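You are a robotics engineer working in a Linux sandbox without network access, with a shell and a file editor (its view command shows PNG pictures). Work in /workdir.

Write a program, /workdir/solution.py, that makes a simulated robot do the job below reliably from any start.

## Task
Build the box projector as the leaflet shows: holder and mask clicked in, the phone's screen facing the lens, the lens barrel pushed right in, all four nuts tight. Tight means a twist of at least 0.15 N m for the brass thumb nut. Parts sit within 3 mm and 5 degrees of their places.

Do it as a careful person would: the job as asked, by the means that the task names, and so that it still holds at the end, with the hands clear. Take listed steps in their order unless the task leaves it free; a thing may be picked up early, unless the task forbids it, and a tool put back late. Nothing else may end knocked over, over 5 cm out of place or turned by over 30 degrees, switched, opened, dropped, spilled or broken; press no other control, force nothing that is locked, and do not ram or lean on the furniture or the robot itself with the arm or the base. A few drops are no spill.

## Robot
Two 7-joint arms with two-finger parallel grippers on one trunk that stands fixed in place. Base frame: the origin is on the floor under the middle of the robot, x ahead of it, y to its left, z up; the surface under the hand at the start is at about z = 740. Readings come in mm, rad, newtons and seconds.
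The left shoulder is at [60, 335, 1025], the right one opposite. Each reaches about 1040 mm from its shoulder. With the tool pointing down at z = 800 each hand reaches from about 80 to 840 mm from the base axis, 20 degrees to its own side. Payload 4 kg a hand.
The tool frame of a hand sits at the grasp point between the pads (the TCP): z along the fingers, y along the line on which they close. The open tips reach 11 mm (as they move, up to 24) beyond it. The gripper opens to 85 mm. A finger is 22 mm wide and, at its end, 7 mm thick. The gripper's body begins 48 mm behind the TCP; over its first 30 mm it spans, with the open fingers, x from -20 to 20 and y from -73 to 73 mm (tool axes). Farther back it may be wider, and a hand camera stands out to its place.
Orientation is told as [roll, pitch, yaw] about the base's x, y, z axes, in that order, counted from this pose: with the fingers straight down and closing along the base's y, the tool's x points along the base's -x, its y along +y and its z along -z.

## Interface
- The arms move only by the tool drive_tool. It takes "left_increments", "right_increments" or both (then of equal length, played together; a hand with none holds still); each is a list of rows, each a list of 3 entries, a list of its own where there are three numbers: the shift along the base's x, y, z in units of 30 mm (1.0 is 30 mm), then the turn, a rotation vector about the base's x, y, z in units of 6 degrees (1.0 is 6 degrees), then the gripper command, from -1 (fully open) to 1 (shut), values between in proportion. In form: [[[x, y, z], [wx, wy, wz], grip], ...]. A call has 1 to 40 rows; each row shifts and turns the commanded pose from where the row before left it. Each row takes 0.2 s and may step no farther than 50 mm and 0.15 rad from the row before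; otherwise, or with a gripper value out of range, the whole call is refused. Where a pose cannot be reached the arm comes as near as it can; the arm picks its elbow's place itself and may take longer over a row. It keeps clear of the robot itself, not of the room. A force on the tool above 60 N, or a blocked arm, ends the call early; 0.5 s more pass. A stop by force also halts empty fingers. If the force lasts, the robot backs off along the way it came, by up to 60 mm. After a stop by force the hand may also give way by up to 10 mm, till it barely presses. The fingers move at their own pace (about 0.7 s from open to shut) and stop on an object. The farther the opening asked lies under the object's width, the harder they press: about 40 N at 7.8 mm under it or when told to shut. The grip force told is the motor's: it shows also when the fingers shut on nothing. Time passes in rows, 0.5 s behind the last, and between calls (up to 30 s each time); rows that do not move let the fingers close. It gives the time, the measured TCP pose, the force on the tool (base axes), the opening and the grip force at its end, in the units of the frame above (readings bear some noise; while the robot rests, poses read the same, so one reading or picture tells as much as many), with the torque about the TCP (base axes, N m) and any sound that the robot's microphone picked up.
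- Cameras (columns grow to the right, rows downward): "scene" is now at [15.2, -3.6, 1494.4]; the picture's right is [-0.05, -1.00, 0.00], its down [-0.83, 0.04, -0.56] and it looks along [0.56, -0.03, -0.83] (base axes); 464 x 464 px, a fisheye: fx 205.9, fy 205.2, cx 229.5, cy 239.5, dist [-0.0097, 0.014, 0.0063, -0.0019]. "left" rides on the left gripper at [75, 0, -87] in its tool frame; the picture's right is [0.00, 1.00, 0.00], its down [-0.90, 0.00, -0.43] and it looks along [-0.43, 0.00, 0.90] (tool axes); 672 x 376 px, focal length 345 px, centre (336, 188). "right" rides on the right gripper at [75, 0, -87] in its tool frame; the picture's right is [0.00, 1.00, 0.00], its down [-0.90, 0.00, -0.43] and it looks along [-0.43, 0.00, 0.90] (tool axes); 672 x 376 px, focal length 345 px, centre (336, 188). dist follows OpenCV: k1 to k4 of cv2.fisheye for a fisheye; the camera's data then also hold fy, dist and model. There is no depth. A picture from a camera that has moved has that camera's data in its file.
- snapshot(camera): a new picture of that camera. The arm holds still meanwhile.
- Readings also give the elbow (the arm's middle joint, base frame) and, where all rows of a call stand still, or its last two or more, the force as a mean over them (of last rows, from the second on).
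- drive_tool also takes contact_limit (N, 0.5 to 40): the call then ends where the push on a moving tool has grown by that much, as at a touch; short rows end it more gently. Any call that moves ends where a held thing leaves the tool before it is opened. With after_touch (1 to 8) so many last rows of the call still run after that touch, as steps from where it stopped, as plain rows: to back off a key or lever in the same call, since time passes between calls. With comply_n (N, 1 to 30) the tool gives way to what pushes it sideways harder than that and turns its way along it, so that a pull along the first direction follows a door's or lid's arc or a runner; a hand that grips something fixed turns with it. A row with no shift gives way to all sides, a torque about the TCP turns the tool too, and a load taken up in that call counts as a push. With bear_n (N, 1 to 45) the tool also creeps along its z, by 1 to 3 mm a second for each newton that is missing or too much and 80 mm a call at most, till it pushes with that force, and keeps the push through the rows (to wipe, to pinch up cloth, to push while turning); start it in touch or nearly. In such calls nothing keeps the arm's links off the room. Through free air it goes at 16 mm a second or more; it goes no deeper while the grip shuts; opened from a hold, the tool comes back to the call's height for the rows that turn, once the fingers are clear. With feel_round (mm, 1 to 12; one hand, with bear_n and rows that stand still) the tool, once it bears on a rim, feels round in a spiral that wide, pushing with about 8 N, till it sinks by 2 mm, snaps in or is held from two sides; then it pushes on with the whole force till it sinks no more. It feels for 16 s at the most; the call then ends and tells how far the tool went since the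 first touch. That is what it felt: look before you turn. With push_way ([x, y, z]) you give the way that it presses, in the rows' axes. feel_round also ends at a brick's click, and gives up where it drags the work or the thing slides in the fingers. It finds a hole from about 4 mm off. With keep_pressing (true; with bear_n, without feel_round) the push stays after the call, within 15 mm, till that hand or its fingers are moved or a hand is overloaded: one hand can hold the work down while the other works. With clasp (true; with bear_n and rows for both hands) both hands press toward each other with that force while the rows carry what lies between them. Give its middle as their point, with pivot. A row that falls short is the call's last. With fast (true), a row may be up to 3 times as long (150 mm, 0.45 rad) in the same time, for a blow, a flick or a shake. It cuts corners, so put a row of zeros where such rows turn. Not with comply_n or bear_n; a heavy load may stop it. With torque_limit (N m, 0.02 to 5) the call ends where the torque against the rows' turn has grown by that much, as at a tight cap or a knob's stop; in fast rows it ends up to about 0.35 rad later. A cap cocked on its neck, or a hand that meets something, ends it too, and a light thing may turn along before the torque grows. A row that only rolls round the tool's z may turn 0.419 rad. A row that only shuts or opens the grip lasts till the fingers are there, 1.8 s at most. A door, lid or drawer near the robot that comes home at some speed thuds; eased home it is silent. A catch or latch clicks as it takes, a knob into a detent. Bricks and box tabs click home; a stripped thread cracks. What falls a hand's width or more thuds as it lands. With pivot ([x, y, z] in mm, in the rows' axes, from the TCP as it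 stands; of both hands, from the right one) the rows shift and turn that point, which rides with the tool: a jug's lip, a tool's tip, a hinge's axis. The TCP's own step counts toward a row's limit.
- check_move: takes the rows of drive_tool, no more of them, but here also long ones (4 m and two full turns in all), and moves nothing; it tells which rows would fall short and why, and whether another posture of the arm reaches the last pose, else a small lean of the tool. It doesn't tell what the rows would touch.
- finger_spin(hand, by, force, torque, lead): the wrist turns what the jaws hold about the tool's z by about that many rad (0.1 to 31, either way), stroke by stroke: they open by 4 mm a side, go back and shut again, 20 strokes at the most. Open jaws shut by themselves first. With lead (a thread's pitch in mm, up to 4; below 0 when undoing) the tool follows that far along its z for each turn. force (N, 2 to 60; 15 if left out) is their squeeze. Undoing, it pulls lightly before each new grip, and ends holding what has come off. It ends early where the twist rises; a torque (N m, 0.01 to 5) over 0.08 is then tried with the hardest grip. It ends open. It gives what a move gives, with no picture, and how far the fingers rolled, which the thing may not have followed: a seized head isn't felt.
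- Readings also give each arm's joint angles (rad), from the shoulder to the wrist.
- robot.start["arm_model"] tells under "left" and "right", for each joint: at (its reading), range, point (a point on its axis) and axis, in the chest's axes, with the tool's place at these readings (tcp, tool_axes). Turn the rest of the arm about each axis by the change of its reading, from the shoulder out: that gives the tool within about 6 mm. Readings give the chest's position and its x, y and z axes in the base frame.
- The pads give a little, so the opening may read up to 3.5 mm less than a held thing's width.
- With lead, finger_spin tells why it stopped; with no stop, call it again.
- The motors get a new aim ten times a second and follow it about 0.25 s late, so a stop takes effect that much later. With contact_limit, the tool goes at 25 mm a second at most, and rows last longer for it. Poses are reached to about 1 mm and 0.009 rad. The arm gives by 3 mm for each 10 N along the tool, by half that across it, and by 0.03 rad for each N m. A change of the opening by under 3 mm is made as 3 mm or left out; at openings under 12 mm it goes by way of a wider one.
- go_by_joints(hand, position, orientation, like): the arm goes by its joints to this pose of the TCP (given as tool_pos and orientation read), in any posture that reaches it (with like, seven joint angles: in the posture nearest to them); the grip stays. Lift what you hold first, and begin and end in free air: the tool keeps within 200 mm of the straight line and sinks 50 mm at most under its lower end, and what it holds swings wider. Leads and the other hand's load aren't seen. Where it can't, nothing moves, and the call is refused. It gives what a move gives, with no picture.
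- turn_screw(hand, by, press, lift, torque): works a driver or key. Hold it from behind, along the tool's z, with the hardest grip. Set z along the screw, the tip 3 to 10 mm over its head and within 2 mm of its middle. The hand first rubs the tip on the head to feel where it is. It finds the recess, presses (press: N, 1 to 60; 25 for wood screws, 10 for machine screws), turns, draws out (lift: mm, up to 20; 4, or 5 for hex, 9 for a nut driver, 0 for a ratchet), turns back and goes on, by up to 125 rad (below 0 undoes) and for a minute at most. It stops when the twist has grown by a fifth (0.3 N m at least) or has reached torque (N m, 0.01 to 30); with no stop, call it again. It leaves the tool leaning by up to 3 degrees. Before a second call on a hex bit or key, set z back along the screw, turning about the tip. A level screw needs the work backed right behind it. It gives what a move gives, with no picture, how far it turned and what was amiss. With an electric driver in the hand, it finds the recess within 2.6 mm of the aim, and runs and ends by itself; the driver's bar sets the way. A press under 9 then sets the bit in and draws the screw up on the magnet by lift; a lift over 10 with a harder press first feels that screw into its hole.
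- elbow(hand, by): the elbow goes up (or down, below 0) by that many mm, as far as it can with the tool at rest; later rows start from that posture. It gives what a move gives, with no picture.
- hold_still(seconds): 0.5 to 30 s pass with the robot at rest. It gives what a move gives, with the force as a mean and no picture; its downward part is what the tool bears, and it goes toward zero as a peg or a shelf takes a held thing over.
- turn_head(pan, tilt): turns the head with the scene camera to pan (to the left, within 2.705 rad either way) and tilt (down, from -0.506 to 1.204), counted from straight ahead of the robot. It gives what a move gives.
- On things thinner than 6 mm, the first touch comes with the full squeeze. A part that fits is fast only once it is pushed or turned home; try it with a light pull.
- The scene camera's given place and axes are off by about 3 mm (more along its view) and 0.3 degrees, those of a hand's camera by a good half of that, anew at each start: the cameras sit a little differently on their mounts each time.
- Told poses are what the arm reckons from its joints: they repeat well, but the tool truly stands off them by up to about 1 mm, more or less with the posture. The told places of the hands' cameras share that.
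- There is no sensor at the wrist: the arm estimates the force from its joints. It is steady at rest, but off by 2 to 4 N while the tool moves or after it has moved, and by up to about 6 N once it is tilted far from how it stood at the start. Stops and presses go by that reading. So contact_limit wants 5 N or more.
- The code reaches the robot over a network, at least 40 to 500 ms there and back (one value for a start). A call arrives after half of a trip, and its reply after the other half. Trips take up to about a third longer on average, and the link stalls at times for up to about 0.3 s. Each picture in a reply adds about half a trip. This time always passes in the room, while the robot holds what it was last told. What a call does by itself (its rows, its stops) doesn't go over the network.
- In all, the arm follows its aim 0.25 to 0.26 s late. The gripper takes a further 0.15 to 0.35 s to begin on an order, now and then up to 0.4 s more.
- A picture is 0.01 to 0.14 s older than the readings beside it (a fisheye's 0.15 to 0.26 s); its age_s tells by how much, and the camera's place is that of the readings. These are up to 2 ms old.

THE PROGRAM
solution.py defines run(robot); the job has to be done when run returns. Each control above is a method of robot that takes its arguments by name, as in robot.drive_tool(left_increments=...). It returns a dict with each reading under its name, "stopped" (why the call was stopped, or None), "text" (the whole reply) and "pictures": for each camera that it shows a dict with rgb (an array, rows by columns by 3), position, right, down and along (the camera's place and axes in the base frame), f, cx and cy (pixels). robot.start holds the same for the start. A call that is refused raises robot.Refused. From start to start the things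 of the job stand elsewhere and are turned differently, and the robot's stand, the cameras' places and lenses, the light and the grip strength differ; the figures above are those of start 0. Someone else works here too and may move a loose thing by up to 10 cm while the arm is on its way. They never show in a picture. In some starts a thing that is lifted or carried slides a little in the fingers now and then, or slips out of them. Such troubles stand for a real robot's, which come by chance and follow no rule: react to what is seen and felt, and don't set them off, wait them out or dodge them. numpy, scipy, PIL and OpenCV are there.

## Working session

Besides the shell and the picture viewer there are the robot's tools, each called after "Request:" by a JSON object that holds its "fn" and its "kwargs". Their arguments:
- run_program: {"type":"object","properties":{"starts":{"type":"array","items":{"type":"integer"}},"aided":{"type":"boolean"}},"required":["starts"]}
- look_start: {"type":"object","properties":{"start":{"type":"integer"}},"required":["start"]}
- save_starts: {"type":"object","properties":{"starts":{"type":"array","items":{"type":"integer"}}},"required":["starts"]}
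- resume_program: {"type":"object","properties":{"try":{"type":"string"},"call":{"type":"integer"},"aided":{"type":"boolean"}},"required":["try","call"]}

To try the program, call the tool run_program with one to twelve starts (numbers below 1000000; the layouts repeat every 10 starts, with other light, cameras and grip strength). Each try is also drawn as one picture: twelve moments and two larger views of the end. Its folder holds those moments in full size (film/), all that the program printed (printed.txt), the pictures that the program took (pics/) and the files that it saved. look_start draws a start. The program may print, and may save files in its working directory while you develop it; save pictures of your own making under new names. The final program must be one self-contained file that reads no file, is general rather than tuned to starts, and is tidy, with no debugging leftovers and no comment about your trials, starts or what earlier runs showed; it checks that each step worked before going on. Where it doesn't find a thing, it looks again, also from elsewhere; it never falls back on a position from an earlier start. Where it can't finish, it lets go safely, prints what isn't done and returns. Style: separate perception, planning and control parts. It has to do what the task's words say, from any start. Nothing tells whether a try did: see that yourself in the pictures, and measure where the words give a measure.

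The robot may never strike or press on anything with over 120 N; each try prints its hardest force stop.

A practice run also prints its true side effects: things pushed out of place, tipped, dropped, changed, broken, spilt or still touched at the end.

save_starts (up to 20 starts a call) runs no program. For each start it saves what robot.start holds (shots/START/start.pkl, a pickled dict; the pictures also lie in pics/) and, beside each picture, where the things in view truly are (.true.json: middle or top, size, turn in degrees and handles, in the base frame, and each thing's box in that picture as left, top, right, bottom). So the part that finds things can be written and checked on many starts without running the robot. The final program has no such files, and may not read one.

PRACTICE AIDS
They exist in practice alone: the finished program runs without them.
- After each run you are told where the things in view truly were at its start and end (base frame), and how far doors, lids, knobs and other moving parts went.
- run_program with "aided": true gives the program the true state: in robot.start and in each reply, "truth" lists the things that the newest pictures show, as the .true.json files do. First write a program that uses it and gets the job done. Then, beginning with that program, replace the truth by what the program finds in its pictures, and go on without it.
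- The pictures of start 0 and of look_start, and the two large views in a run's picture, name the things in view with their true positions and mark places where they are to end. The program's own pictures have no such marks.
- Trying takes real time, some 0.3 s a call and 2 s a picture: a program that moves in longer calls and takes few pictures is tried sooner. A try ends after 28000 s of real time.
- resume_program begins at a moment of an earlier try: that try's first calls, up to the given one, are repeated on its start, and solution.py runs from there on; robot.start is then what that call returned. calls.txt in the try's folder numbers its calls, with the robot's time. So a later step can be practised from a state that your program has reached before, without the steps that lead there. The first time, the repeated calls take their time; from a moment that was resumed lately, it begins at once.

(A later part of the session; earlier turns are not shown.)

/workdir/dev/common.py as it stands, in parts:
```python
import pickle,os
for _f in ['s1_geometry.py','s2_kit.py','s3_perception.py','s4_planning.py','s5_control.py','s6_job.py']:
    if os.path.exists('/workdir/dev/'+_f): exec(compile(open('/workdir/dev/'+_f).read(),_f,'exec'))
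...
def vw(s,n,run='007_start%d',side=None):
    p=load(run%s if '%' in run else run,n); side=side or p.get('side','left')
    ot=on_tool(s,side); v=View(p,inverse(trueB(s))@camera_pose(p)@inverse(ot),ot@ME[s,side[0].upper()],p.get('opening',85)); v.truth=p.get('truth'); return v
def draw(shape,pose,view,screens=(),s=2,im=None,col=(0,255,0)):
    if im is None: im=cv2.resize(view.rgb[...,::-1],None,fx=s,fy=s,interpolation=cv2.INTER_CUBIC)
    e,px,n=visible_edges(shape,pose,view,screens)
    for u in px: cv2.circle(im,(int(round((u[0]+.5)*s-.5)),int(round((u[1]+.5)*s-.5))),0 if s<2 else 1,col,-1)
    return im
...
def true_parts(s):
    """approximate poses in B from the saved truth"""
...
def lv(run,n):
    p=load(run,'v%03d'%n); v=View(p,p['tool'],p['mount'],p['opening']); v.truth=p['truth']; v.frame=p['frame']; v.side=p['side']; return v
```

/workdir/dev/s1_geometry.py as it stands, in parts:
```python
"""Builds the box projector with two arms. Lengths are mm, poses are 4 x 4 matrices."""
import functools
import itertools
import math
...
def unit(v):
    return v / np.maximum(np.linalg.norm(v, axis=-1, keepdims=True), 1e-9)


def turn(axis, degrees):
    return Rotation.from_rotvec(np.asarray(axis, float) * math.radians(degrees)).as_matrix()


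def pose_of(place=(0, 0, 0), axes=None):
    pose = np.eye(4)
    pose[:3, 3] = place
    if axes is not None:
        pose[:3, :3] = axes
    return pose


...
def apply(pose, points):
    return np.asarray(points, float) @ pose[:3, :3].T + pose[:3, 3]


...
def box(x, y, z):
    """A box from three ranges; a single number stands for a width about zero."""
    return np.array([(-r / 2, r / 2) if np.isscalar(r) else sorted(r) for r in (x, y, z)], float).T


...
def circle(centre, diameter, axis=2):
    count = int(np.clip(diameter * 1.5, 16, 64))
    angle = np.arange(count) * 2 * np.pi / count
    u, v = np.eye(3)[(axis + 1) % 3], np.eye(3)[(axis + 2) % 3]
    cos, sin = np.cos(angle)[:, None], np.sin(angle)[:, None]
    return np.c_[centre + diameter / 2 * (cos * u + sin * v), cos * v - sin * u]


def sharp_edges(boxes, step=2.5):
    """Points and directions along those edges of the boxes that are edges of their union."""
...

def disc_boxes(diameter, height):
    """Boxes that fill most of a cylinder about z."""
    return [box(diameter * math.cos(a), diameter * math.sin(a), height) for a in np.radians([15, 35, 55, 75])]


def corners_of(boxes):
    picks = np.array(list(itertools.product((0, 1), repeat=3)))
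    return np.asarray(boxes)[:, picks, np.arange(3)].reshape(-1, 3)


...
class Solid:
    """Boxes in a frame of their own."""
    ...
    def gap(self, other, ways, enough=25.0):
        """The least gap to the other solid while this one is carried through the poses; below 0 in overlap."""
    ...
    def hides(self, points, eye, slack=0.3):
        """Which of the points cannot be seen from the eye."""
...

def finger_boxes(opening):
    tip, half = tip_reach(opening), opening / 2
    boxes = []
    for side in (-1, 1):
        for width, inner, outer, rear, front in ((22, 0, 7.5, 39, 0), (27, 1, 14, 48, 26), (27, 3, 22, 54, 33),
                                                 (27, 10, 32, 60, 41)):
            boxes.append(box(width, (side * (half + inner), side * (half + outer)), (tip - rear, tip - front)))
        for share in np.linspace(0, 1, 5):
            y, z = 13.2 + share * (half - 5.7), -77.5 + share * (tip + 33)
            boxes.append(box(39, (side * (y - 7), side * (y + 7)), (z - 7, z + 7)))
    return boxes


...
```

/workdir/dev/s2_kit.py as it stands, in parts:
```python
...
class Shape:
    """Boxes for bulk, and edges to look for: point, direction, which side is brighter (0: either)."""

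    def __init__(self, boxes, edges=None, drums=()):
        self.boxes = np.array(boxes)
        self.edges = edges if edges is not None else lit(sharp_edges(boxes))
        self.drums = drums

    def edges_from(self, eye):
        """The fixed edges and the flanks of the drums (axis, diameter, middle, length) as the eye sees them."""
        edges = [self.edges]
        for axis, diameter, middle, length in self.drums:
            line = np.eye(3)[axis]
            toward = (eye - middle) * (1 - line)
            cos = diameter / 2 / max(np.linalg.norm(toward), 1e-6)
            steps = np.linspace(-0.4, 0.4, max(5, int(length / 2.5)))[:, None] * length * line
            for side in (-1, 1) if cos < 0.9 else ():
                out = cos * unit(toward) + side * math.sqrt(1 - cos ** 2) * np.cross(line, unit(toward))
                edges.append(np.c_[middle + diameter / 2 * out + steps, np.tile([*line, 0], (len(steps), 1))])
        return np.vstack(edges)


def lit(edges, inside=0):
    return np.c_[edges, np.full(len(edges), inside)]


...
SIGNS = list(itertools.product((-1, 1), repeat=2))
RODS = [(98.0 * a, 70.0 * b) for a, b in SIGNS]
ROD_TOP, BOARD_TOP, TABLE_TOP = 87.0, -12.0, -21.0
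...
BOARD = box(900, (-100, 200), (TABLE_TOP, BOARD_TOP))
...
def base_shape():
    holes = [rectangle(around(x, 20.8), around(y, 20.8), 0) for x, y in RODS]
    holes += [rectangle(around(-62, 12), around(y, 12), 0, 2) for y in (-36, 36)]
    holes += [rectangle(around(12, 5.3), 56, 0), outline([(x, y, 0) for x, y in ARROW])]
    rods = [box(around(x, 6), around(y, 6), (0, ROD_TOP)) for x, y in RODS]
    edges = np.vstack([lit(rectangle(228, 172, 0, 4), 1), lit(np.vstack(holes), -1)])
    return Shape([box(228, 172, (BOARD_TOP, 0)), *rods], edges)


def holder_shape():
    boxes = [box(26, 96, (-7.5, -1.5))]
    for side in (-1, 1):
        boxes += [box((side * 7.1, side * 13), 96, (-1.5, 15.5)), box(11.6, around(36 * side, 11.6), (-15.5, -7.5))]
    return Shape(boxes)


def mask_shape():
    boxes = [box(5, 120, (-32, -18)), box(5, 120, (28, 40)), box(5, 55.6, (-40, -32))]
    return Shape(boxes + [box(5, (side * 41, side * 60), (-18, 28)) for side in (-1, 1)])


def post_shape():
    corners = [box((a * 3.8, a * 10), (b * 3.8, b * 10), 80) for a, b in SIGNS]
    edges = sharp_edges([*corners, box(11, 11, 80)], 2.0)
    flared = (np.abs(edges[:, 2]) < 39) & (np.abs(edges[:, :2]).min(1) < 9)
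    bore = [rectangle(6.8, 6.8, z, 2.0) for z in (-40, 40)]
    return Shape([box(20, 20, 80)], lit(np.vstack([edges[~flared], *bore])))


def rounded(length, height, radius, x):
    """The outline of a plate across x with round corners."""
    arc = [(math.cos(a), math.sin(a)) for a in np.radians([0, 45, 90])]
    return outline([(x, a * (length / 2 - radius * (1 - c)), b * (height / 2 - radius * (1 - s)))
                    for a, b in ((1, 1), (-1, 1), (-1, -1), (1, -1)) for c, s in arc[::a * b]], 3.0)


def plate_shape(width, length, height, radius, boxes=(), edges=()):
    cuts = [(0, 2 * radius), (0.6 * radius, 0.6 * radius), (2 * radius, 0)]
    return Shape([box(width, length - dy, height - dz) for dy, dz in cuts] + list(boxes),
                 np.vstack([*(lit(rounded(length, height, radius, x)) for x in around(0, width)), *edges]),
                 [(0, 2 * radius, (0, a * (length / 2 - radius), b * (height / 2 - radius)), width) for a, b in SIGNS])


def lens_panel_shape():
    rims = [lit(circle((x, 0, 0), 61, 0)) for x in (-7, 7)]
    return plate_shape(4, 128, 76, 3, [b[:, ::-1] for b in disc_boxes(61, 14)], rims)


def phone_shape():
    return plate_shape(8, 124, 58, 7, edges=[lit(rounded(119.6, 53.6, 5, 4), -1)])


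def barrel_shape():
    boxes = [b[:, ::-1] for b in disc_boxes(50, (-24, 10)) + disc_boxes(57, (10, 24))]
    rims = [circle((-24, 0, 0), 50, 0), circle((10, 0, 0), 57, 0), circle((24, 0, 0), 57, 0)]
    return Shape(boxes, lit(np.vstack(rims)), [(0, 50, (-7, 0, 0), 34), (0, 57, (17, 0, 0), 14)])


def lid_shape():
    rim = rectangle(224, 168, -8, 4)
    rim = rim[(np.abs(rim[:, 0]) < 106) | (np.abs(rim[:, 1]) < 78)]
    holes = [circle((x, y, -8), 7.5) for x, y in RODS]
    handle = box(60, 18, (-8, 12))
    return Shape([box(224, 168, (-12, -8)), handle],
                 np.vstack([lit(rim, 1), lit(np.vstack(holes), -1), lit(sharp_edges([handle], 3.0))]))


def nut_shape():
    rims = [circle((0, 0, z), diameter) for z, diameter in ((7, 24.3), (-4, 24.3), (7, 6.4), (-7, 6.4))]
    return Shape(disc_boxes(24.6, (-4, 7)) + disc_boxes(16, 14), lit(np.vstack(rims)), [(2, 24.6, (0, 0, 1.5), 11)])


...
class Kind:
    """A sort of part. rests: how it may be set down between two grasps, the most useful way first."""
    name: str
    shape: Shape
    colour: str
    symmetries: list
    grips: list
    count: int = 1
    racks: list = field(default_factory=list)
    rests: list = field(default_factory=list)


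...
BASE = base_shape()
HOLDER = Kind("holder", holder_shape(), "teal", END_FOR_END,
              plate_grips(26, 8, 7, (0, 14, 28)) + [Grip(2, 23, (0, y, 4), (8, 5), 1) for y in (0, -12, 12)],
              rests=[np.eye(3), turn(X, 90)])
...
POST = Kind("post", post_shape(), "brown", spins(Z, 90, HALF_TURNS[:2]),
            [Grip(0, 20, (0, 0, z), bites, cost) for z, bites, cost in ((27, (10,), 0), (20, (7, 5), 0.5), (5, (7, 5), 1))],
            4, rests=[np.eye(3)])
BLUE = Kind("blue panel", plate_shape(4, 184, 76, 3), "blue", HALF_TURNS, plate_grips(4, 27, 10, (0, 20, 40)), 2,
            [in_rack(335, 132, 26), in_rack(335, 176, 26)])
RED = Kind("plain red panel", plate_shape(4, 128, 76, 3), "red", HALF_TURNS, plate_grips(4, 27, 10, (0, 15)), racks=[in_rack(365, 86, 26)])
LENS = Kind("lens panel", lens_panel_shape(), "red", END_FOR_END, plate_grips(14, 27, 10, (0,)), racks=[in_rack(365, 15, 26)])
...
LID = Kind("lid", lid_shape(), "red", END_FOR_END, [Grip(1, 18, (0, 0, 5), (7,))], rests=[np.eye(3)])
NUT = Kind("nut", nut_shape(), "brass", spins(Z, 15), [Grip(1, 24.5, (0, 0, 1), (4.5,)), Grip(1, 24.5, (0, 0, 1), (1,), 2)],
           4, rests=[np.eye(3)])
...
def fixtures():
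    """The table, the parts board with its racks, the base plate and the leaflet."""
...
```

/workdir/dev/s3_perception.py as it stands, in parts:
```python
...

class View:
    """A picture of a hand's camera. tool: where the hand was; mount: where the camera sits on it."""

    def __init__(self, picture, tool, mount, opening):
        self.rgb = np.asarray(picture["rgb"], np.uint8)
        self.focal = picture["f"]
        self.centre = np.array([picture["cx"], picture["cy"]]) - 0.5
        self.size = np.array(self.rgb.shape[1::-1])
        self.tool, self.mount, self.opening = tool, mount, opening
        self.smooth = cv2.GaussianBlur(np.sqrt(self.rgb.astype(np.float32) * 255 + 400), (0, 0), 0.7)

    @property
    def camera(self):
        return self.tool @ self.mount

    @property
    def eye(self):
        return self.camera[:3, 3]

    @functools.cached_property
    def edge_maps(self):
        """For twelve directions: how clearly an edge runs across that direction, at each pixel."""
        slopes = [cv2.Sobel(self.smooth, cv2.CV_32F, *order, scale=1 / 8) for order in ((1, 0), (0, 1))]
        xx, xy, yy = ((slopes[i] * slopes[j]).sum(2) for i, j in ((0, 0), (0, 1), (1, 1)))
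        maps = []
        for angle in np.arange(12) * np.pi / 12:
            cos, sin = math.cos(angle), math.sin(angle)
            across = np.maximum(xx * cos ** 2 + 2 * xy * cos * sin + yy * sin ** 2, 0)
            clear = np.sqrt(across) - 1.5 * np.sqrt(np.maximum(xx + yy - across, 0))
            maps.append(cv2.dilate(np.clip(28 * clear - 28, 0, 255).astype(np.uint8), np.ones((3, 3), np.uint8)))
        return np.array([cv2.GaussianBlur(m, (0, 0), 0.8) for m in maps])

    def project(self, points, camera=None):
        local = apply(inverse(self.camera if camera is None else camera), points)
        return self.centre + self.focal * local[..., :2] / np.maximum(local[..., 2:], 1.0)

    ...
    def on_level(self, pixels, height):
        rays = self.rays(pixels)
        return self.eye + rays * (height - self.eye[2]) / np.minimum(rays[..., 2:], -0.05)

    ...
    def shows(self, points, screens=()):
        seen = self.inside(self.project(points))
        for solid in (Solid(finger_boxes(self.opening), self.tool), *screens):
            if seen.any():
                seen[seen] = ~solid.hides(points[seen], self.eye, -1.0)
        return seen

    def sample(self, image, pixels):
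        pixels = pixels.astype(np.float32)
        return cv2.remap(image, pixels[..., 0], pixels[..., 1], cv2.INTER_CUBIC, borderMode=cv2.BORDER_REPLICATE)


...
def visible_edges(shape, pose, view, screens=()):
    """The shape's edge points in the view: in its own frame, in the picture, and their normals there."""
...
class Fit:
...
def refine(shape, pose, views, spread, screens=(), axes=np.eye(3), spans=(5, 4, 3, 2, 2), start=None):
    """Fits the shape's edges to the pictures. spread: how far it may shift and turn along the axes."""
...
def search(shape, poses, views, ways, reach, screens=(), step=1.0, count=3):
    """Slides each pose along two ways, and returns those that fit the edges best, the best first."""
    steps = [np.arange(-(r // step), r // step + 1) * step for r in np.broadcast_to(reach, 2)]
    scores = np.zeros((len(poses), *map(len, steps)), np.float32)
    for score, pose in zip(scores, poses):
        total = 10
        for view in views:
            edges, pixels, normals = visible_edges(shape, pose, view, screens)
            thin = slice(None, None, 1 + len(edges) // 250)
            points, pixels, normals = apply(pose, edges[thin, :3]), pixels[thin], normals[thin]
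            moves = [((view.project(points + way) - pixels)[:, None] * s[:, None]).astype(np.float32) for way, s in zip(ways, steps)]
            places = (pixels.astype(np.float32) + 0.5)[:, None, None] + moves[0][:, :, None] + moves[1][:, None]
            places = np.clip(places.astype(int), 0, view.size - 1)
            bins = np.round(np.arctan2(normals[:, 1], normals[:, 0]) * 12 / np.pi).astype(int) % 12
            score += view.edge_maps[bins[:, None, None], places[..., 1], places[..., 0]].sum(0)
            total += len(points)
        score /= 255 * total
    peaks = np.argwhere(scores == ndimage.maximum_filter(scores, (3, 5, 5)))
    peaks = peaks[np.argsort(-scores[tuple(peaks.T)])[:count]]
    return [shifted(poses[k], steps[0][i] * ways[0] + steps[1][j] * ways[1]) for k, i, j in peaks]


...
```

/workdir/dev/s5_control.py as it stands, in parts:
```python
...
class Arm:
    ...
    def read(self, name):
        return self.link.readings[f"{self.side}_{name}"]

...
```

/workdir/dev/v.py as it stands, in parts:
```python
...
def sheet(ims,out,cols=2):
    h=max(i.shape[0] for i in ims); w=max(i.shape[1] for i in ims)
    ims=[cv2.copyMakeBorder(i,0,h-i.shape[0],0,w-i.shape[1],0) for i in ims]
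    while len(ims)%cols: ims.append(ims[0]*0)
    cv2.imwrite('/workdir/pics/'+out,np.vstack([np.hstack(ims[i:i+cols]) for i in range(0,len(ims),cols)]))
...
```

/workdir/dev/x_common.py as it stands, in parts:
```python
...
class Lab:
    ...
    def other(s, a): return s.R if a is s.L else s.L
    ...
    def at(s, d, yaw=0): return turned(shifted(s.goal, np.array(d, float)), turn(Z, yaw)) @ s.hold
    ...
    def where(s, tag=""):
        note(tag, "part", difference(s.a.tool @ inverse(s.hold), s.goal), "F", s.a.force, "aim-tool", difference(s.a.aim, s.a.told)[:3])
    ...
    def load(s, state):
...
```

View /workdir/pics/a.png

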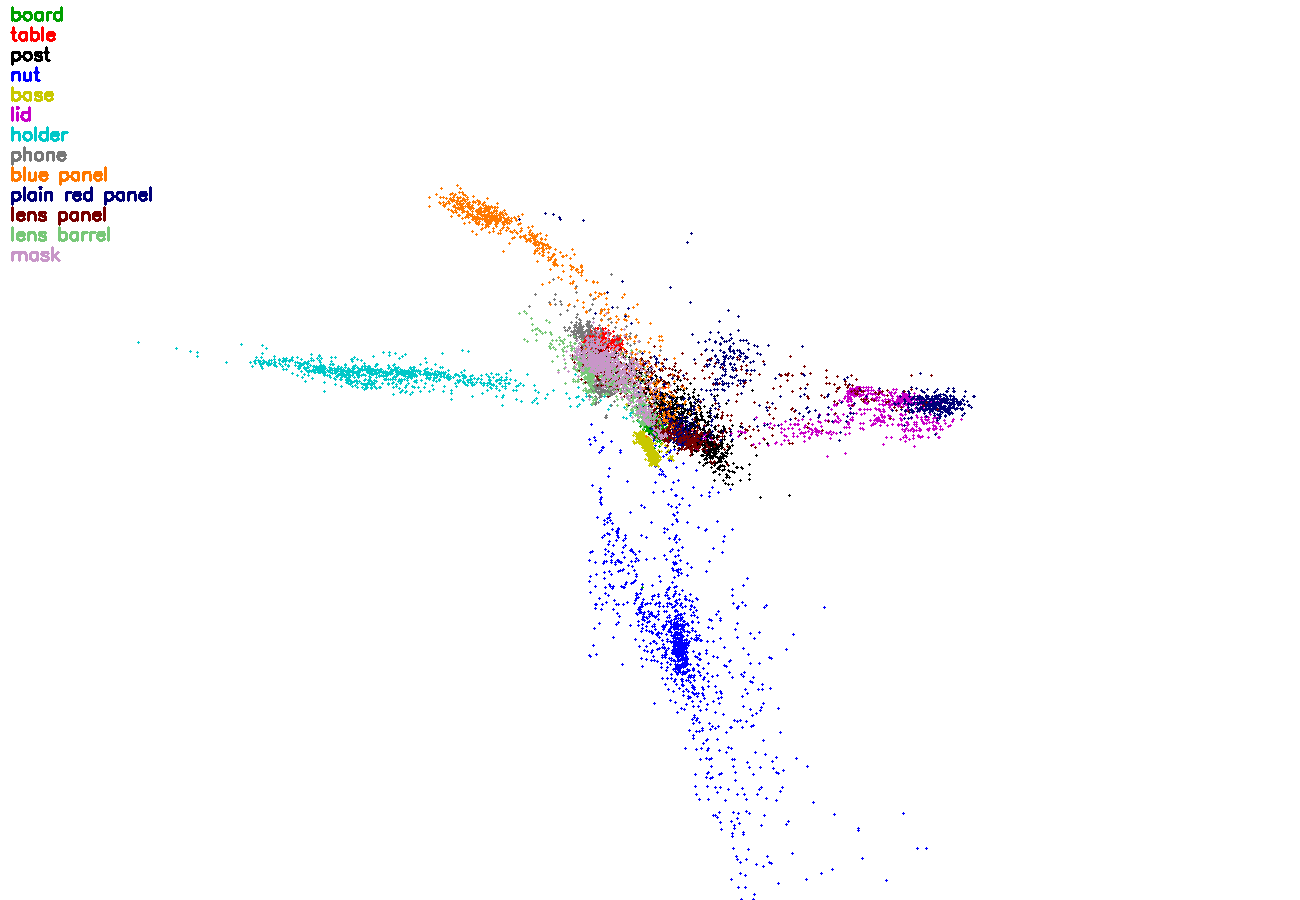

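```bash
cd /workdir/dev; python - <<'E'
import re
s=open('s2_kit.py').read()
s=s.replace('''    """Boxes for bulk, and edges to look for: point, direction, which side is brighter (0: either)."""

    def __init__(self, boxes, edges=None, drums=()):
        self.boxes = np.array(boxes)
        self.edges = edges if edges is not None else lit(sharp_edges(boxes))
        self.drums = drums
''','''    """Boxes for bulk, patches of colour, and edges to look for: point, direction, brighter side (0: either)."""

    def __init__(self, boxes, paint, edges=None, drums=()):
        self.boxes = np.array(boxes)
        self.corners = corners_of(boxes)
        self.paint = paint
        self.edges = edges if edges is not None else lit(sharp_edges(boxes))
        self.drums = drums
''')
s=s.replace('''    return Shape([box(228, 172, (BOARD_TOP, 0)), *rods], edges)''','''    return Shape([box(228, 172, (BOARD_TOP, 0)), *rods], {"red": faces([box((42, 70), 6, (-1, 0))])}, edges)''')
s=s.replace('''(-15.5, -7.5))]
    return Shape(boxes)''','''(-15.5, -7.5))]
    return Shape(boxes, {"teal": faces(boxes)})''')
s=s.replace('''    return Shape(boxes + [box(5, (side * 41, side * 60), (-18, 28)) for side in (-1, 1)])''','''    boxes += [box(5, (side * 41, side * 60), (-18, 28)) for side in (-1, 1)]
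    return Shape(boxes, {"grey": faces(boxes)})''')
s=s.replace('''    return Shape([box(20, 20, 80)], lit(''','''    return Shape([box(20, 20, 80)], {"brown": faces([box(20, 20, 80)])}, lit(''')
s=s.replace('''def plate_shape(width, length, height, radius, boxes=(), edges=()):
    cuts = [(0, 2 * radius), (0.6 * radius, 0.6 * radius), (2 * radius, 0)]
    return Shape([box(width, length - dy, height - dz) for dy, dz in cuts] + list(boxes),
''','''def plate_faces(width, length, height):
    patches = faces([box(width, length - 8, height - 8)])
    return patches[patches[:, 3] != 0]


def plate_shape(width, length, height, radius, paint, boxes=(), edges=()):
    cuts = [(0, 2 * radius), (0.6 * radius, 0.6 * radius), (2 * radius, 0)]
    return Shape([box(width, length - dy, height - dz) for dy, dz in cuts] + list(boxes), paint,
''')
s=s.replace('''def lens_panel_shape():
    rims = [lit(circle((x, 0, 0), 61, 0)) for x in (-7, 7)]
    return plate_shape(4, 128, 76, 3, [b[:, ::-1] for b in disc_boxes(61, 14)], rims)
''','''def panel_shape(length, colour, boxes=(), edges=()):
    return plate_shape(4, length, 76, 3, {colour: plate_faces(4, length, 76)}, boxes, edges)


def lens_panel_shape():
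    rims = [lit(circle((x, 0, 0), 61, 0)) for x in (-7, 7)]
    return panel_shape(128, "red", [b[:, ::-1] for b in disc_boxes(61, 14)], rims)
''')
s=s.replace('''    return plate_shape(8, 124, 58, 7, edges=[lit(rounded(119.6, 53.6, 5, 4), -1)])''','''    sides = plate_faces(8, 124, 58)
    paint = {"dark": sides[sides[:, 3] > 0], "pale": sides[sides[:, 3] < 0]}
    return plate_shape(8, 124, 58, 7, paint, edges=[lit(rounded(119.6, 53.6, 5, 4), -1)])''')
s=s.replace('''    return Shape(boxes, lit(np.vstack(rims)), [(0, 50''','''    return Shape(boxes, {"grey": faces(boxes)}, lit(np.vstack(rims)), [(0, 50''')
s=s.replace('''    return Shape([box(224, 168, (-12, -8)), handle],
''','''    return Shape([box(224, 168, (-12, -8)), handle], {"red": faces([handle])},
''')
s=s.replace('''    return Shape(disc_boxes(24.6, (-4, 7)) + disc_boxes(16, 14), lit(np.vstack(rims)), [(2, 24.6, (0, 0, 1.5), 11)])''','''    boxes = disc_boxes(24.6, (-4, 7)) + disc_boxes(16, 14)
    return Shape(boxes, {"brass": faces(boxes)}, lit(np.vstack(rims)), [(2, 24.6, (0, 0, 1.5), 11)])''')
s=s.replace("    colour: str\n","")
for c in ("teal","white","black","brown","blue","red","grey","brass"): s=s.replace('(), "%s", '%c,'(), ')
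s=s.replace('plate_shape(4, 184, 76, 3), "blue", ','panel_shape(184, "blue"), ').replace('plate_shape(4, 128, 76, 3), "red", ','panel_shape(128, "red"), ')
s=s.replace('''RODS = [''','''CORNER_X, CORNER_Y = 98.0, 70.0
RODS = [''').replace("(98.0 * a, 70.0 * b)","(CORNER_X * a, CORNER_Y * b)") if False else s
open('s2_kit.py','w').write(s)

s=open('s1_geometry.py').read()
s=s.replace('''def disc_boxes(''','''def faces(boxes, step=7.0):
    """Points and outward normals on the faces of the boxes."""
    found = []
    for corners, w, side in itertools.product(boxes, range(3), (0, 1)):
        counts = np.maximum(np.round((corners[1] - corners[0]) / step), 1).astype(int)
        counts[w] = 1
        shares = (np.indices(counts).reshape(3, -1).T + 0.5) / counts
        shares[:, w] = side
        found.append(np.c_[corners[0] + shares * (corners[1] - corners[0]), np.tile(np.eye(3)[w] * (2 * side - 1), (len(shares), 1))])
    return np.vstack(found)


def disc_boxes(''')
open('s1_geometry.py','w').write(s)

s=open('s3_perception.py').read()
s=s.replace('''class View:
    """A picture of a hand's camera. tool: where the hand was; mount: where the camera sits on it."""

    def __init__(self, picture, tool, mount, opening):
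''','''USUAL_WOOD = np.array([200.0, 172.0, 142.0])

# Tests on the logarithms of red over green, blue over green and brightness, each against the base plate's wood.
COLOURS = {
    "teal": lambda red, blue, light: (red < -0.35) & (blue < 0.45),
    "blue": lambda red, blue, light: blue > 0.55,
    "red": lambda red, blue, light: (red > 0.35) & (blue > -0.15),
    "brass": lambda red, blue, light: blue < -0.25,
    "brown": lambda red, blue, light: (red > np.where(light < -1.1, -0.03, 0.05)) & (red < 0.35) & (blue > -0.2),
    "grey": lambda red, blue, light: (np.abs(red + 0.15) < 0.12) & (blue < 0.5),
    "pale": lambda red, blue, light: (np.abs(red + 0.15) < 0.12) & (light > -1.1),
    "dark": lambda red, blue, light: (red < 0) & (light < -1.1),
}


class View:
    """A picture of a hand's camera. tool: where the hand was; mount: where the camera sits on it."""

    def __init__(self, picture, tool, mount, opening, wood=USUAL_WOOD):
''')
s=s.replace('''self.tool, self.mount, self.opening = tool, mount, opening
''','''self.tool, self.mount, self.opening, self.wood = tool, mount, opening, wood
''')
s=s.replace('''    @functools.cached_property
    def edge_maps''','''    @functools.cached_property
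    def colours(self):
        logs = np.log((cv2.GaussianBlur(self.rgb.astype(np.float32), (0, 0), 0.8) + 3) / (self.wood + 3))
        tones = logs[..., 0] - logs[..., 1], logs[..., 2] - logs[..., 1], logs.mean(2)
        return {name: test(*tones) for name, test in COLOURS.items()}

    @functools.cached_property
    def edge_maps''')
s=s.replace('''    def sample(self, image, pixels):''','''    def at(self, image, points):
        pixels = np.clip(np.round(self.project(points)).astype(int), 0, self.size - 1)
        return image[pixels[..., 1], pixels[..., 0]]

    def sample(self, image, pixels):''')
s=s.replace('''        for solid in (Solid(finger_boxes(self.opening), self.tool), *screens):''','''        for solid in (Solid(finger_boxes(round(self.opening)), self.tool), *screens):''')
s=s.replace('''    scores = np.zeros((len(poses), *map(len, steps)), np.float32)
    for score, pose in zip(scores, poses):
        total = 10
        for view in views:
            edges, pixels, normals = visible_edges(shape, pose, view, screens)
''','''    scores = np.zeros((len(poses), *map(len, steps)), np.float32)
    sketch = np.vstack([apply(pose, shape.edges[::12, :3]) for pose in poses[::1 + len(poses) // 8]])
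    views = [view for view in views if view.shows(sketch).any()]
    nearby = [[solid for solid in screens if solid.hides(sketch, view.eye, -3.0).any()] for view in views]
    for score, pose in zip(scores, poses):
        total = 10
        for view, solids in zip(views, nearby):
            edges, pixels, normals = visible_edges(shape, pose, view, solids)
''')
s+='''

def colour_share(shape, pose, views, screens=()):
    """How much of the shape's painted surface that is in view has the right colour."""
    right = total = 0.0
    for view, (colour, patches) in itertools.product(views, shape.paint.items()):
        points = apply(pose, patches[:, :3])
        facing = (patches[:, 3:] @ pose[:3, :3].T * unit(view.eye - points)).sum(1)
        points, facing = points[facing > 0.1], facing[facing > 0.1]
        facing = facing * (view.shows(points, screens) & ~Solid(shape.boxes, pose).hides(points, view.eye))
        right += facing @ view.at(view.colours[colour], points)
        total += facing.sum()
    return (right + 1) / (total + 2)


def wood_colour(views):
    """The colour of the bare base plate."""
    points = faces([box((-45, 0), 110, (-1, 0))])[:, :3]
    return np.median(np.vstack([view.at(view.rgb, points[view.shows(points)]) for view in views]), axis=0)


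def find_base(view, height):
    """The pose of the base plate, whose top is at about that height, or None. It is known by its red arrow."""
    _, _, stats, centres = cv2.connectedComponentsWithStats(view.colours["red"].astype(np.uint8))
    best = Fit(None, 0.45, 0, None)
    for pixels, centre in zip(stats[1:, cv2.CC_STAT_AREA], centres[1:]):
        arrow = view.on_level(centre, height)
        if 150 < pixels * (np.linalg.norm(arrow - view.eye) / view.focal) ** 2 < 800:
            poses = [pose_of(arrow, turn(Z, yaw)) @ pose_of((-60, 0, 0)) for yaw in range(0, 360, 2)]
            for start in search(BASE, poses, [view], (X, Y), 6, step=1.5):
                fit = refine(BASE, start, [view], (8, 8, 8, 0.3, 0.3, 2), spans=(7, 5, 3, 2, 2))
                if fit.quality > best.quality and fit.count > 150:
                    best = fit
    return best.pose


@functools.cache
def ways_to_lie(kind):
    """The stable attitudes of a part, each with the turn about the vertical after which it looks the same."""
    ways = []
    for axes in (np.eye(3), turn(X, 180), turn(X, 90), turn(X, -90), turn(Y, 90), turn(Y, -90)):
        size = np.ptp(kind.shape.corners @ axes.T, axis=0)
        known = any(np.allclose(symmetry @ axes[2], other[2]) for symmetry in kind.symmetries for other, _ in ways)
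        if not known and size[2] < 4.5 * size[:2].min():
            same = [angle for angle in (15, 30, 90, 180) if any(np.allclose(turn(Z, angle) @ axes, axes @ s) for s in kind.symmetries)]
            ways.append((axes, min(same, default=360)))
    return ways


def likely_spots(kind, views, screens, lift, area, reach):
    """Places, this high over the table or the board, at which the pictures show the part's colour."""
    grid = np.mgrid[area[0, 0]:area[1, 0]:6, area[0, 1]:area[1, 1]:6, 0:1].reshape(3, -1).T
    grid[:, 2] = floor_at(grid) + lift
    found, seen = np.zeros((2, len(grid)))
    for view in views:
        mask = functools.reduce(np.logical_or, (view.colours[colour] for colour in kind.shape.paint))
        shown = view.shows(grid, screens)
        found += shown * view.at(cv2.blur(mask.astype(np.float32), (9, 9)), grid)
        seen += shown
    score = found / (seen + 0.3)
    spots = []
    while score.max() > 0.4:
        spots.append(grid[score.argmax()])
        score[np.abs(grid - spots[-1])[:, :2].max(1) <= reach] = 0
    return spots


def judged(kind, fit, views, screens):
    """The fit with its quality lowered where the colours are wrong or little of the part is seen."""
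    share = colour_share(kind.shape, fit.pose, views, screens)
    return dataclasses.replace(fit, quality=fit.quality * min(share / 0.75, 1) * min(fit.count / 50, 1))


def detect(kind, views, screens, area, leans=(0,)):
    """Fits of parts of this kind that lie in the area, leaning by about one of the angles."""
    shape, fits = kind.shape, []
    for (rest, period), lean in itertools.product(ways_to_lie(kind), leans):
        radius = np.linalg.norm((shape.corners @ rest.T)[:, :2], axis=1).max()
        sides = [turn(Z, side) @ X for side in range(0, period, 90)] if lean else [X]
        yaws = np.arange(0, 360 if lean else period, min(math.degrees(3.5 / radius), 15) * (1.5 if lean else 1))
        for side in sides:
            axes = turn(side, lean) @ rest
            lift = -(shape.corners @ axes.T)[:, 2].min()
            for spot in likely_spots(kind, views, screens, lift, area, 18):
                poses = [pose_of(spot, turn(Z, yaw) @ axes) for yaw in yaws]
                for start in search(shape, poses, views, (X, Y), 18, screens, 1.5, 2):
                    fit = refine(shape, start, views, (3, 3, 3, 2 + lean / 3, 2 + lean / 3, 5), screens, spans=(4, 3, 2, 2))
                    fits.append(judged(kind, fit, views, screens))
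    return sorted(fits, key=lambda fit: -fit.quality)
'''
open('s3_perception.py','w').write(s)
s=open('s1_geometry.py').read()
s=s.replace("import functools\n","import dataclasses\nimport functools\n").replace("def finger_boxes(","@functools.cache\ndef finger_boxes(")
open('s1_geometry.py','w').write(s)
s=open('s2_kit.py').read()
s+='''

def floor_at(points):
    """The height of the table, the board or the base plate under the points."""
    def over(corners):
        return ((points[..., :2] > corners[0, :2]) & (points[..., :2] < corners[1, :2])).all(-1)

    return np.where(over(BASE.boxes[0]), 0.0, np.where(over(BOARD), BOARD_TOP, TABLE_TOP))
'''
open('s2_kit.py','w').write(s)
E
cat > t_det.py <<'E'
from common import *
import time,sys
def views_of(s,names,side):
    w=wood_colour([vw(s,side[0].upper()+'c%d'%i,side=side) for i in range(4)])
    vs=[vw(s,n,side=side) for n in names]
    for v in vs: v.wood=w
    return vs
if __name__=='__main__':
  for s in map(int,sys.argv[1:]):
    vs=views_of(s,['Ls0','Ls1','Ls2','Ls3'],'left'); tp=true_parts(s); fx=fixtures()
    scr=[fx['racks'],fx['base'],fx['table'],fx['leaflet']]+[Solid(k.shape.boxes,p) for k,p in tp if k.racks]
    print('== layout',s)
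    for k in (LID,HOLDER,NUT,POST):
        t0=time.time(); fits=detect(k,vs,scr,box((-520,200),(-330,230),0)); out=[]
        for f in fits:
            sol=Solid(k.shape.boxes,f.pose)
            if f.quality>.2 and all(sol.gap(Solid(k.shape.boxes,o.pose),np.eye(4)[None])>-3 for o in out): out.append(f)
        print(k.name,len(fits),'%.1fs'%(time.time()-t0),' '.join('[q%.2f n%d d%.1f up%.2f]'%(f.quality,f.count,min(np.linalg.norm(p[:3,3]-f.pose[:3,3]) for kk,p in tp if kk is k),f.pose[2,2]) for f in out[:k.count+2]))
        scr+=[Solid(k.shape.boxes,f.pose) for f in out[:k.count] if f.quality>.45]
E
(OMP_NUM_THREADS=1 python t_det.py 0 1 2 3 4 > /tmp/d0 2>&1 & OMP_NUM_THREADS=1 python t_det.py 5 6 7 8 9 > /tmp/d1 2>&1; wait); cat /tmp/d0 /tmp/d1
```

```text
== layout 0
lid 16 19.7s [q0.88 n795 d2.1 up1.00]
holder 34 25.6s [q0.92 n375 d2.0 up1.00]
nut 24 6.3s [q0.97 n172 d2.3 up1.00] [q0.90 n233 d2.2 up1.00] [q0.89 n289 d2.0 up1.00] [q0.88 n168 d2.8 up1.00]
post 44 16.9s [q0.88 n327 d1.7 up1.00] [q0.87 n492 d1.6 up1.00] [q0.83 n422 d1.9 up1.00] [q0.83 n386 d2.5 up-0.00] [q0.23 n387 d23.6 up1.00] [q0.22 n370 d25.4 up1.00]
== layout 1
lid 16 31.5s [q0.79 n797 d1.2 up1.00]
holder 50 31.4s [q0.91 n317 d1.1 up1.00]
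nut 24 4.5s [q0.80 n169 d2.7 up-1.00] [q0.78 n246 d2.4 up-1.00] [q0.74 n329 d2.2 up-1.00] [q0.71 n166 d3.7 up-0.99]
post 52 24.5s [q0.72 n426 d1.6 up1.00] [q0.66 n363 d1.7 up1.00] [q0.66 n362 d1.9 up1.00] [q0.56 n239 d9.5 up0.99] [q0.34 n117 d400.7 up-0.00]
== layout 2
lid 16 27.7s [q0.88 n813 d1.9 up1.00]
holder 36 28.0s [q0.87 n366 d1.1 up1.00]
nut 24 5.9s [q0.86 n170 d1.7 up1.00] [q0.81 n165 d1.4 up1.00] [q0.75 n329 d1.3 up1.00] [q0.75 n246 d1.2 up1.00]
post 64 19.7s [q0.96 n287 d1.2 up-0.00] [q0.79 n400 d2.6 up1.00] [q0.77 n337 d2.0 up1.00] [q0.73 n397 d0.9 up1.00] [q0.30 n330 d24.1 up1.00]
== layout 3
lid 16 34.5s [q0.82 n734 d1.4 up1.00]
holder 34 34.2s [q0.94 n357 d0.7 up1.00]
nut 24 7.1s [q0.80 n203 d3.3 up-1.00] [q0.76 n246 d1.5 up1.00] [q0.69 n325 d2.1 up-1.00] [q0.66 n164 d1.5 up0.99]
post 60 23.6s [q0.79 n348 d0.9 up1.00] [q0.78 n299 d2.9 up1.00] [q0.70 n350 d1.4 up1.00] [q0.68 n387 d2.2 up1.00] [q0.21 n121 d311.0 up-0.04]
== layout 4
lid 16 30.0s [q0.84 n816 d1.2 up1.00]
holder 52 34.0s [q0.88 n370 d1.1 up1.00]
nut 24 3.9s [q0.80 n167 d1.5 up1.00] [q0.79 n245 d1.2 up1.00] [q0.74 n322 d1.4 up1.00] [q0.70 n153 d3.9 up0.99]
post 56 12.8s [q0.86 n296 d1.8 up0.00] [q0.70 n295 d8.3 up1.00] [q0.52 n218 d3.2 up1.00] [q0.40 n374 d8.4 up1.00]
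== layout 5
lid 16 21.2s [q0.90 n854 d3.0 up1.00]
holder 60 49.0s [q0.93 n511 d3.0 up1.00] [q0.25 n290 d33.6 up0.01]
nut 24 4.4s [q0.92 n171 d3.2 up1.00] [q0.89 n245 d2.8 up1.00] [q0.85 n329 d3.0 up1.00] [q0.65 n158 d3.8 up1.00]
post 44 15.0s [q0.94 n313 d2.8 up1.00] [q0.85 n384 d2.0 up1.00] [q0.81 n434 d2.9 up1.00] [q0.73 n459 d2.4 up1.00]
== layout 6
lid 16 24.6s [q0.82 n817 d2.0 up1.00]
holder 34 21.2s [q0.91 n382 d2.1 up1.00] [q0.23 n498 d71.6 up0.02]
nut 24 5.8s [q0.78 n246 d3.4 up-1.00] [q0.77 n169 d3.6 up-1.00] [q0.69 n170 d1.2 up1.00] [q0.69 n329 d3.2 up-1.00]
post 48 18.6s [q0.90 n565 d2.1 up1.00] [q0.90 n271 d2.6 up0.00] [q0.81 n387 d1.2 up1.00] [q0.78 n387 d1.0 up1.00]
== layout 7
lid 16 23.7s [q0.83 n849 d1.3 up1.00]
holder 34 26.6s [q0.86 n372 d1.5 up1.00] [q0.24 n520 d74.4 up0.02]
nut 24 5.8s [q0.74 n167 d2.1 up1.00] [q0.74 n328 d1.5 up1.00] [q0.74 n243 d1.4 up1.00] [q0.74 n166 d3.7 up-1.00]
post 42 15.6s [q0.83 n384 d0.8 up1.00] [q0.77 n483 d1.1 up1.00] [q0.76 n545 d1.5 up1.00] [q0.75 n280 d1.2 up-0.01]
== layout 8
lid 16 33.5s [q0.83 n809 d2.3 up1.00]
holder 56 55.6s [q0.82 n374 d2.3 up0.03]
nut 24 6.8s [q0.77 n247 d2.1 up1.00] [q0.74 n167 d12.5 up-1.00] [q0.72 n329 d2.6 up1.00] [q0.49 n160 d2.8 up0.99]
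post 52 23.6s [q0.85 n582 d1.9 up1.00] [q0.85 n251 d2.2 up-0.01] [q0.74 n535 d1.9 up1.00] [q0.73 n387 d1.7 up1.00]
== layout 9
lid 16 29.8s [q0.91 n723 d1.5 up1.00]
holder 34 26.6s [q0.91 n454 d2.6 up1.00] [q0.24 n492 d71.0 up0.03]
nut 24 4.7s [q0.90 n166 d1.9 up1.00] [q0.90 n98 d4.4 up0.97] [q0.89 n328 d1.8 up1.00] [q0.83 n247 d1.6 up1.00]
post 46 12.6s [q0.94 n398 d1.9 up1.00] [q0.93 n370 d1.4 up1.00] [q0.92 n367 d1.5 up1.00] [q0.77 n400 d1.4 up1.00] [q0.29 n183 d228.5 up0.01]
```

```bash
cd /workdir/dev; cat > t_det2.py <<'E'
from t_det import *
ims=[]
for s in (4,1):
    vs=views_of(s,['Ls0','Ls1','Ls2','Ls3'],'left'); tp=true_parts(s); fx=fixtures()
    scr=[fx['racks'],fx['base'],fx['table'],fx['leaflet']]
    k=POST; fits=detect(k,vs,scr,box((-520,-150),(-330,100),0)); out=[]
    for f in fits:
        sol=Solid(k.shape.boxes,f.pose)
        if f.quality>.2 and all(sol.gap(Solid(k.shape.boxes,o.pose),np.eye(4)[None])>-3 for o in out): out.append(f)
    for f in out[:4]:
        print(s,f.quality,f.pose[:3,3],f.pose[:3,2],[p[:3,3] for kk,p in tp if kk is k and np.linalg.norm(p[:3,3]-f.pose[:3,3])<20])
    for v in vs[:2]:
        im=None
        for f in out[:4]: im=draw(POST.shape,f.pose,v,im=im,s=3)
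        c=(v.project(np.array([-350,-110,10.]))*3).astype(int); x0,y0=max(c[0]-330,0),max(c[1]-230,0); ims.append(im[y0:y0+460,x0:x0+660])
sheet(ims,'a.png')
E
python t_det2.py
```

```text
4 0.8564756478891262 [-324.42 -157.37  -11.91] [0.1  0.99 0.  ] [array([-323., -158.,  -11.])]
4 0.7002917908005796 [-441.42 -145.06   27.07] [-0.    0.01  1.  ] [array([-443., -146.,   19.])]
4 0.5245324526649001 [-210.99 -231.7    22.14] [0.02 0.03 1.  ] [array([-211., -231.,   19.])]
4 0.40111085007534947 [-350.24 -115.21   17.18] [-0.02 -0.01  1.  ] [array([-343., -119.,   19.])]
1 0.72200592128044 [-244.12   13.67   26.96] [-0. -0.  1.] [array([-243.,   14.,   28.])]
1 0.6644741229446138 [-331.39 -115.02   18.  ] [-0. -0.  1.] [array([-330., -115.,   19.])]
1 0.6625274358862672 [-413.4   -60.13   26.77] [-0.   -0.01  1.  ] [array([-412.,  -60.,   28.])]
1 0.5568050058815769 [-458.64 -150.     15.16] [0.1  0.03 0.99] [array([-450., -149.,   19.])]
```

View /workdir/pics/a.png

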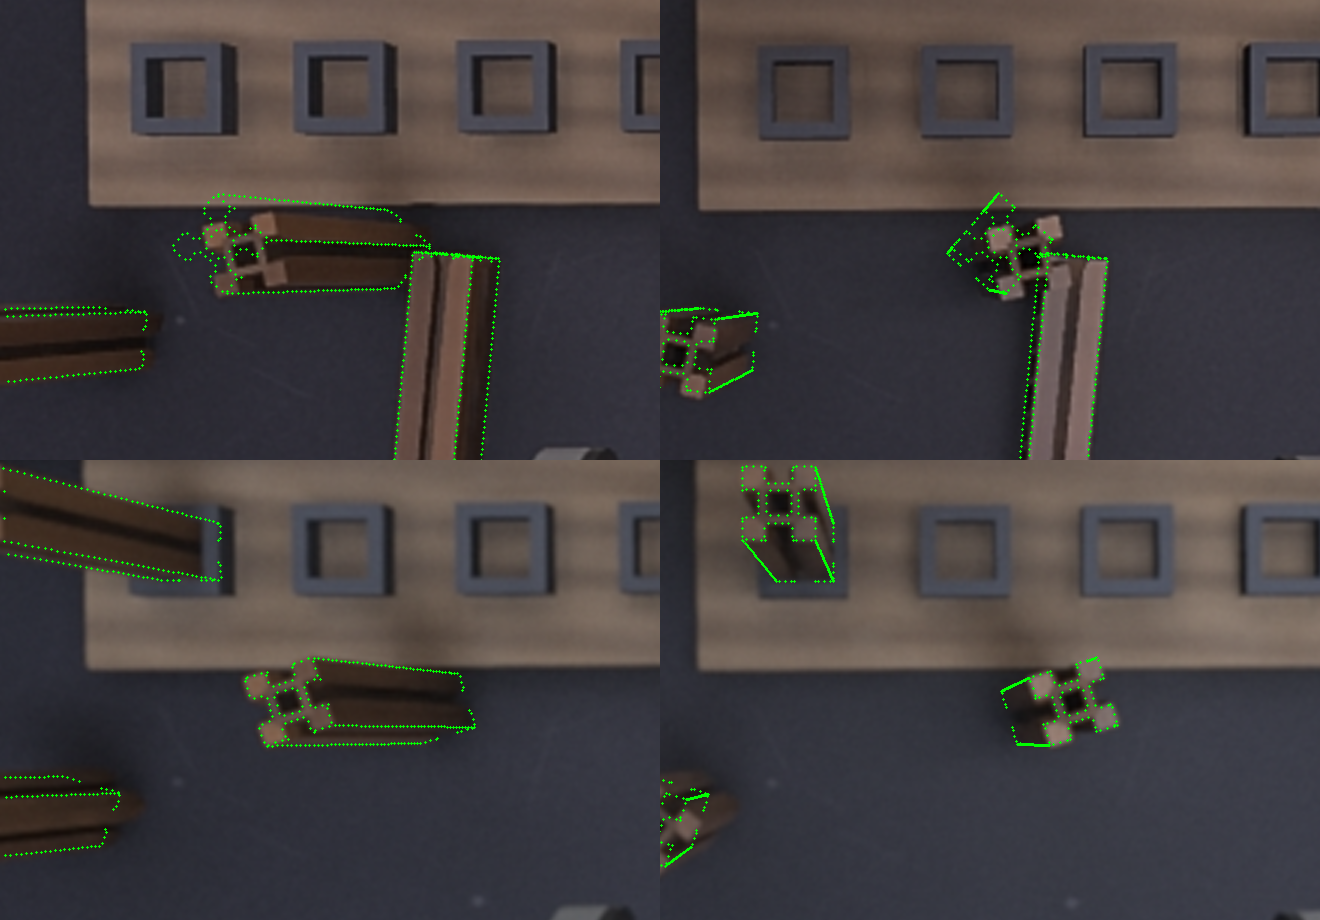

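```bash
cd /workdir; grep anchor runs/013_start0/log.txt | sed 's/  */ /g' | cut -c1-150; grep -h "heard\|snap" runs/01[012]_start0/log.txt | cut -c1-330 | head -4; cd dev; python -c "
from common import *
ims=[lv('013_start0',n).rgb[...,::-1] for n in (14,19,20,24)]
sheet(ims,'a.png')
d=pickle.load(open('/workdir/shots/0/start.pkl','rb')); print(d.keys())"
```

```text
[18 941] anchor right [-0.11 -0.81 -0.29 0. 0. -0. ] q 1.00 101 [0.05 0.04 0.15 0.05 0.05 0.03]
[18 941] anchor left [-0.58 -0.54 0.19 0.01 0. 0.01] q 0.99 128 [0.25 0.07 0.27 0.04 0.05 0.04]
[43 989] anchor right [0.14 0.56 0.04 0.01 0. 0.06] q 1.00 30 [0.03 0.09 0.17 0.05 0.05 0.02]
[43 989] anchor left [ 0.17 -0. -0.19 -0. 0.01 0.05] q 1.00 138 [0.28 0.07 0.26 0.05 0.04 0.04]
[98 1067] anchor right [-2.12 0.03 0.16 -0. -0.01 -0.01] q 1.00 41 [0.03 0.05 0.19 0.05 0.05 0.05]
[98 1067] anchor left [-2.12 0.11 0.11 0. 0.01 -0.06] q 0.95 164 [0.28 0.08 0.26 0.04 0.04 0.04]
[123 1118] anchor left [0. 0. 0. 0. 0. 0.] q 0.00 0 [1.5 1.5 0.7 0.05 0.05 0.2 ]
[123 1118] anchor right [ 1.28 -1.34 0.28 -0.02 0.02 0.02] q 0.83 143 [0.3 0.08 0.3 0.04 0.05 0.04]
[162 1177] anchor left [ 1.16 -0.54 0.33 -0. 0. -0.05] q 1.00 63 [0.1 0.16 0.6 0.05 0.05 0.03]
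[162 1177] anchor right [-0.07 0. -0.23 -0.02 0. 0.03] q 0.93 104 [0.32 0.07 0.34 0.04 0.05 0.04]
[210 1422] anchor left [-0.37 0.58 0.11 0. 0. 0.09] q 1.00 62 [0.16 0.18 0.68 0.05 0.05 0.02]
[210 1422] anchor right [ 0.01 -0.36 -0.09 -0.01 0. -0. ] q 0.92 104 [0.32 0.07 0.34 0.04 0.05 0.04]
[110 213]   . drive l  [558.9, 117.1, 793.5] F [-2.1, 1.1, 11.5] T [0.11, -0.13, 0.14] o 26.0 q [ 0.13  0.83 -0.51  1.61  0.66  0.75 -0.95] ['heard: snap']
[12 437]   . drive r  [560.7, 44.2, 856.3] F [-0.5, -0.7, 15.3] T [-0.03, 0.72, 0.23] o 0.0 q [ 0.39  0.99 -0.6   1.03  0.51  1.25 -0.92] ['heard: snap']
dict_keys(['stopped', 'text', 'clock', 'left_tool_pos', 'left_orientation', 'left_contact_force', 'left_ft_torque', 'left_opening', 'left_grasp_force', 'left_joint angles', 'left_elbow', 'right_tool_pos', 'right_orientation', 'right_contact_force', 'right_ft_torque', 'right_opening', 'right_grasp_force', 'right_joint angles', 'right_elbow', 'chest position', 'chest axes', 'head pan, tilt', 'pictures', 'arm_model'])
```

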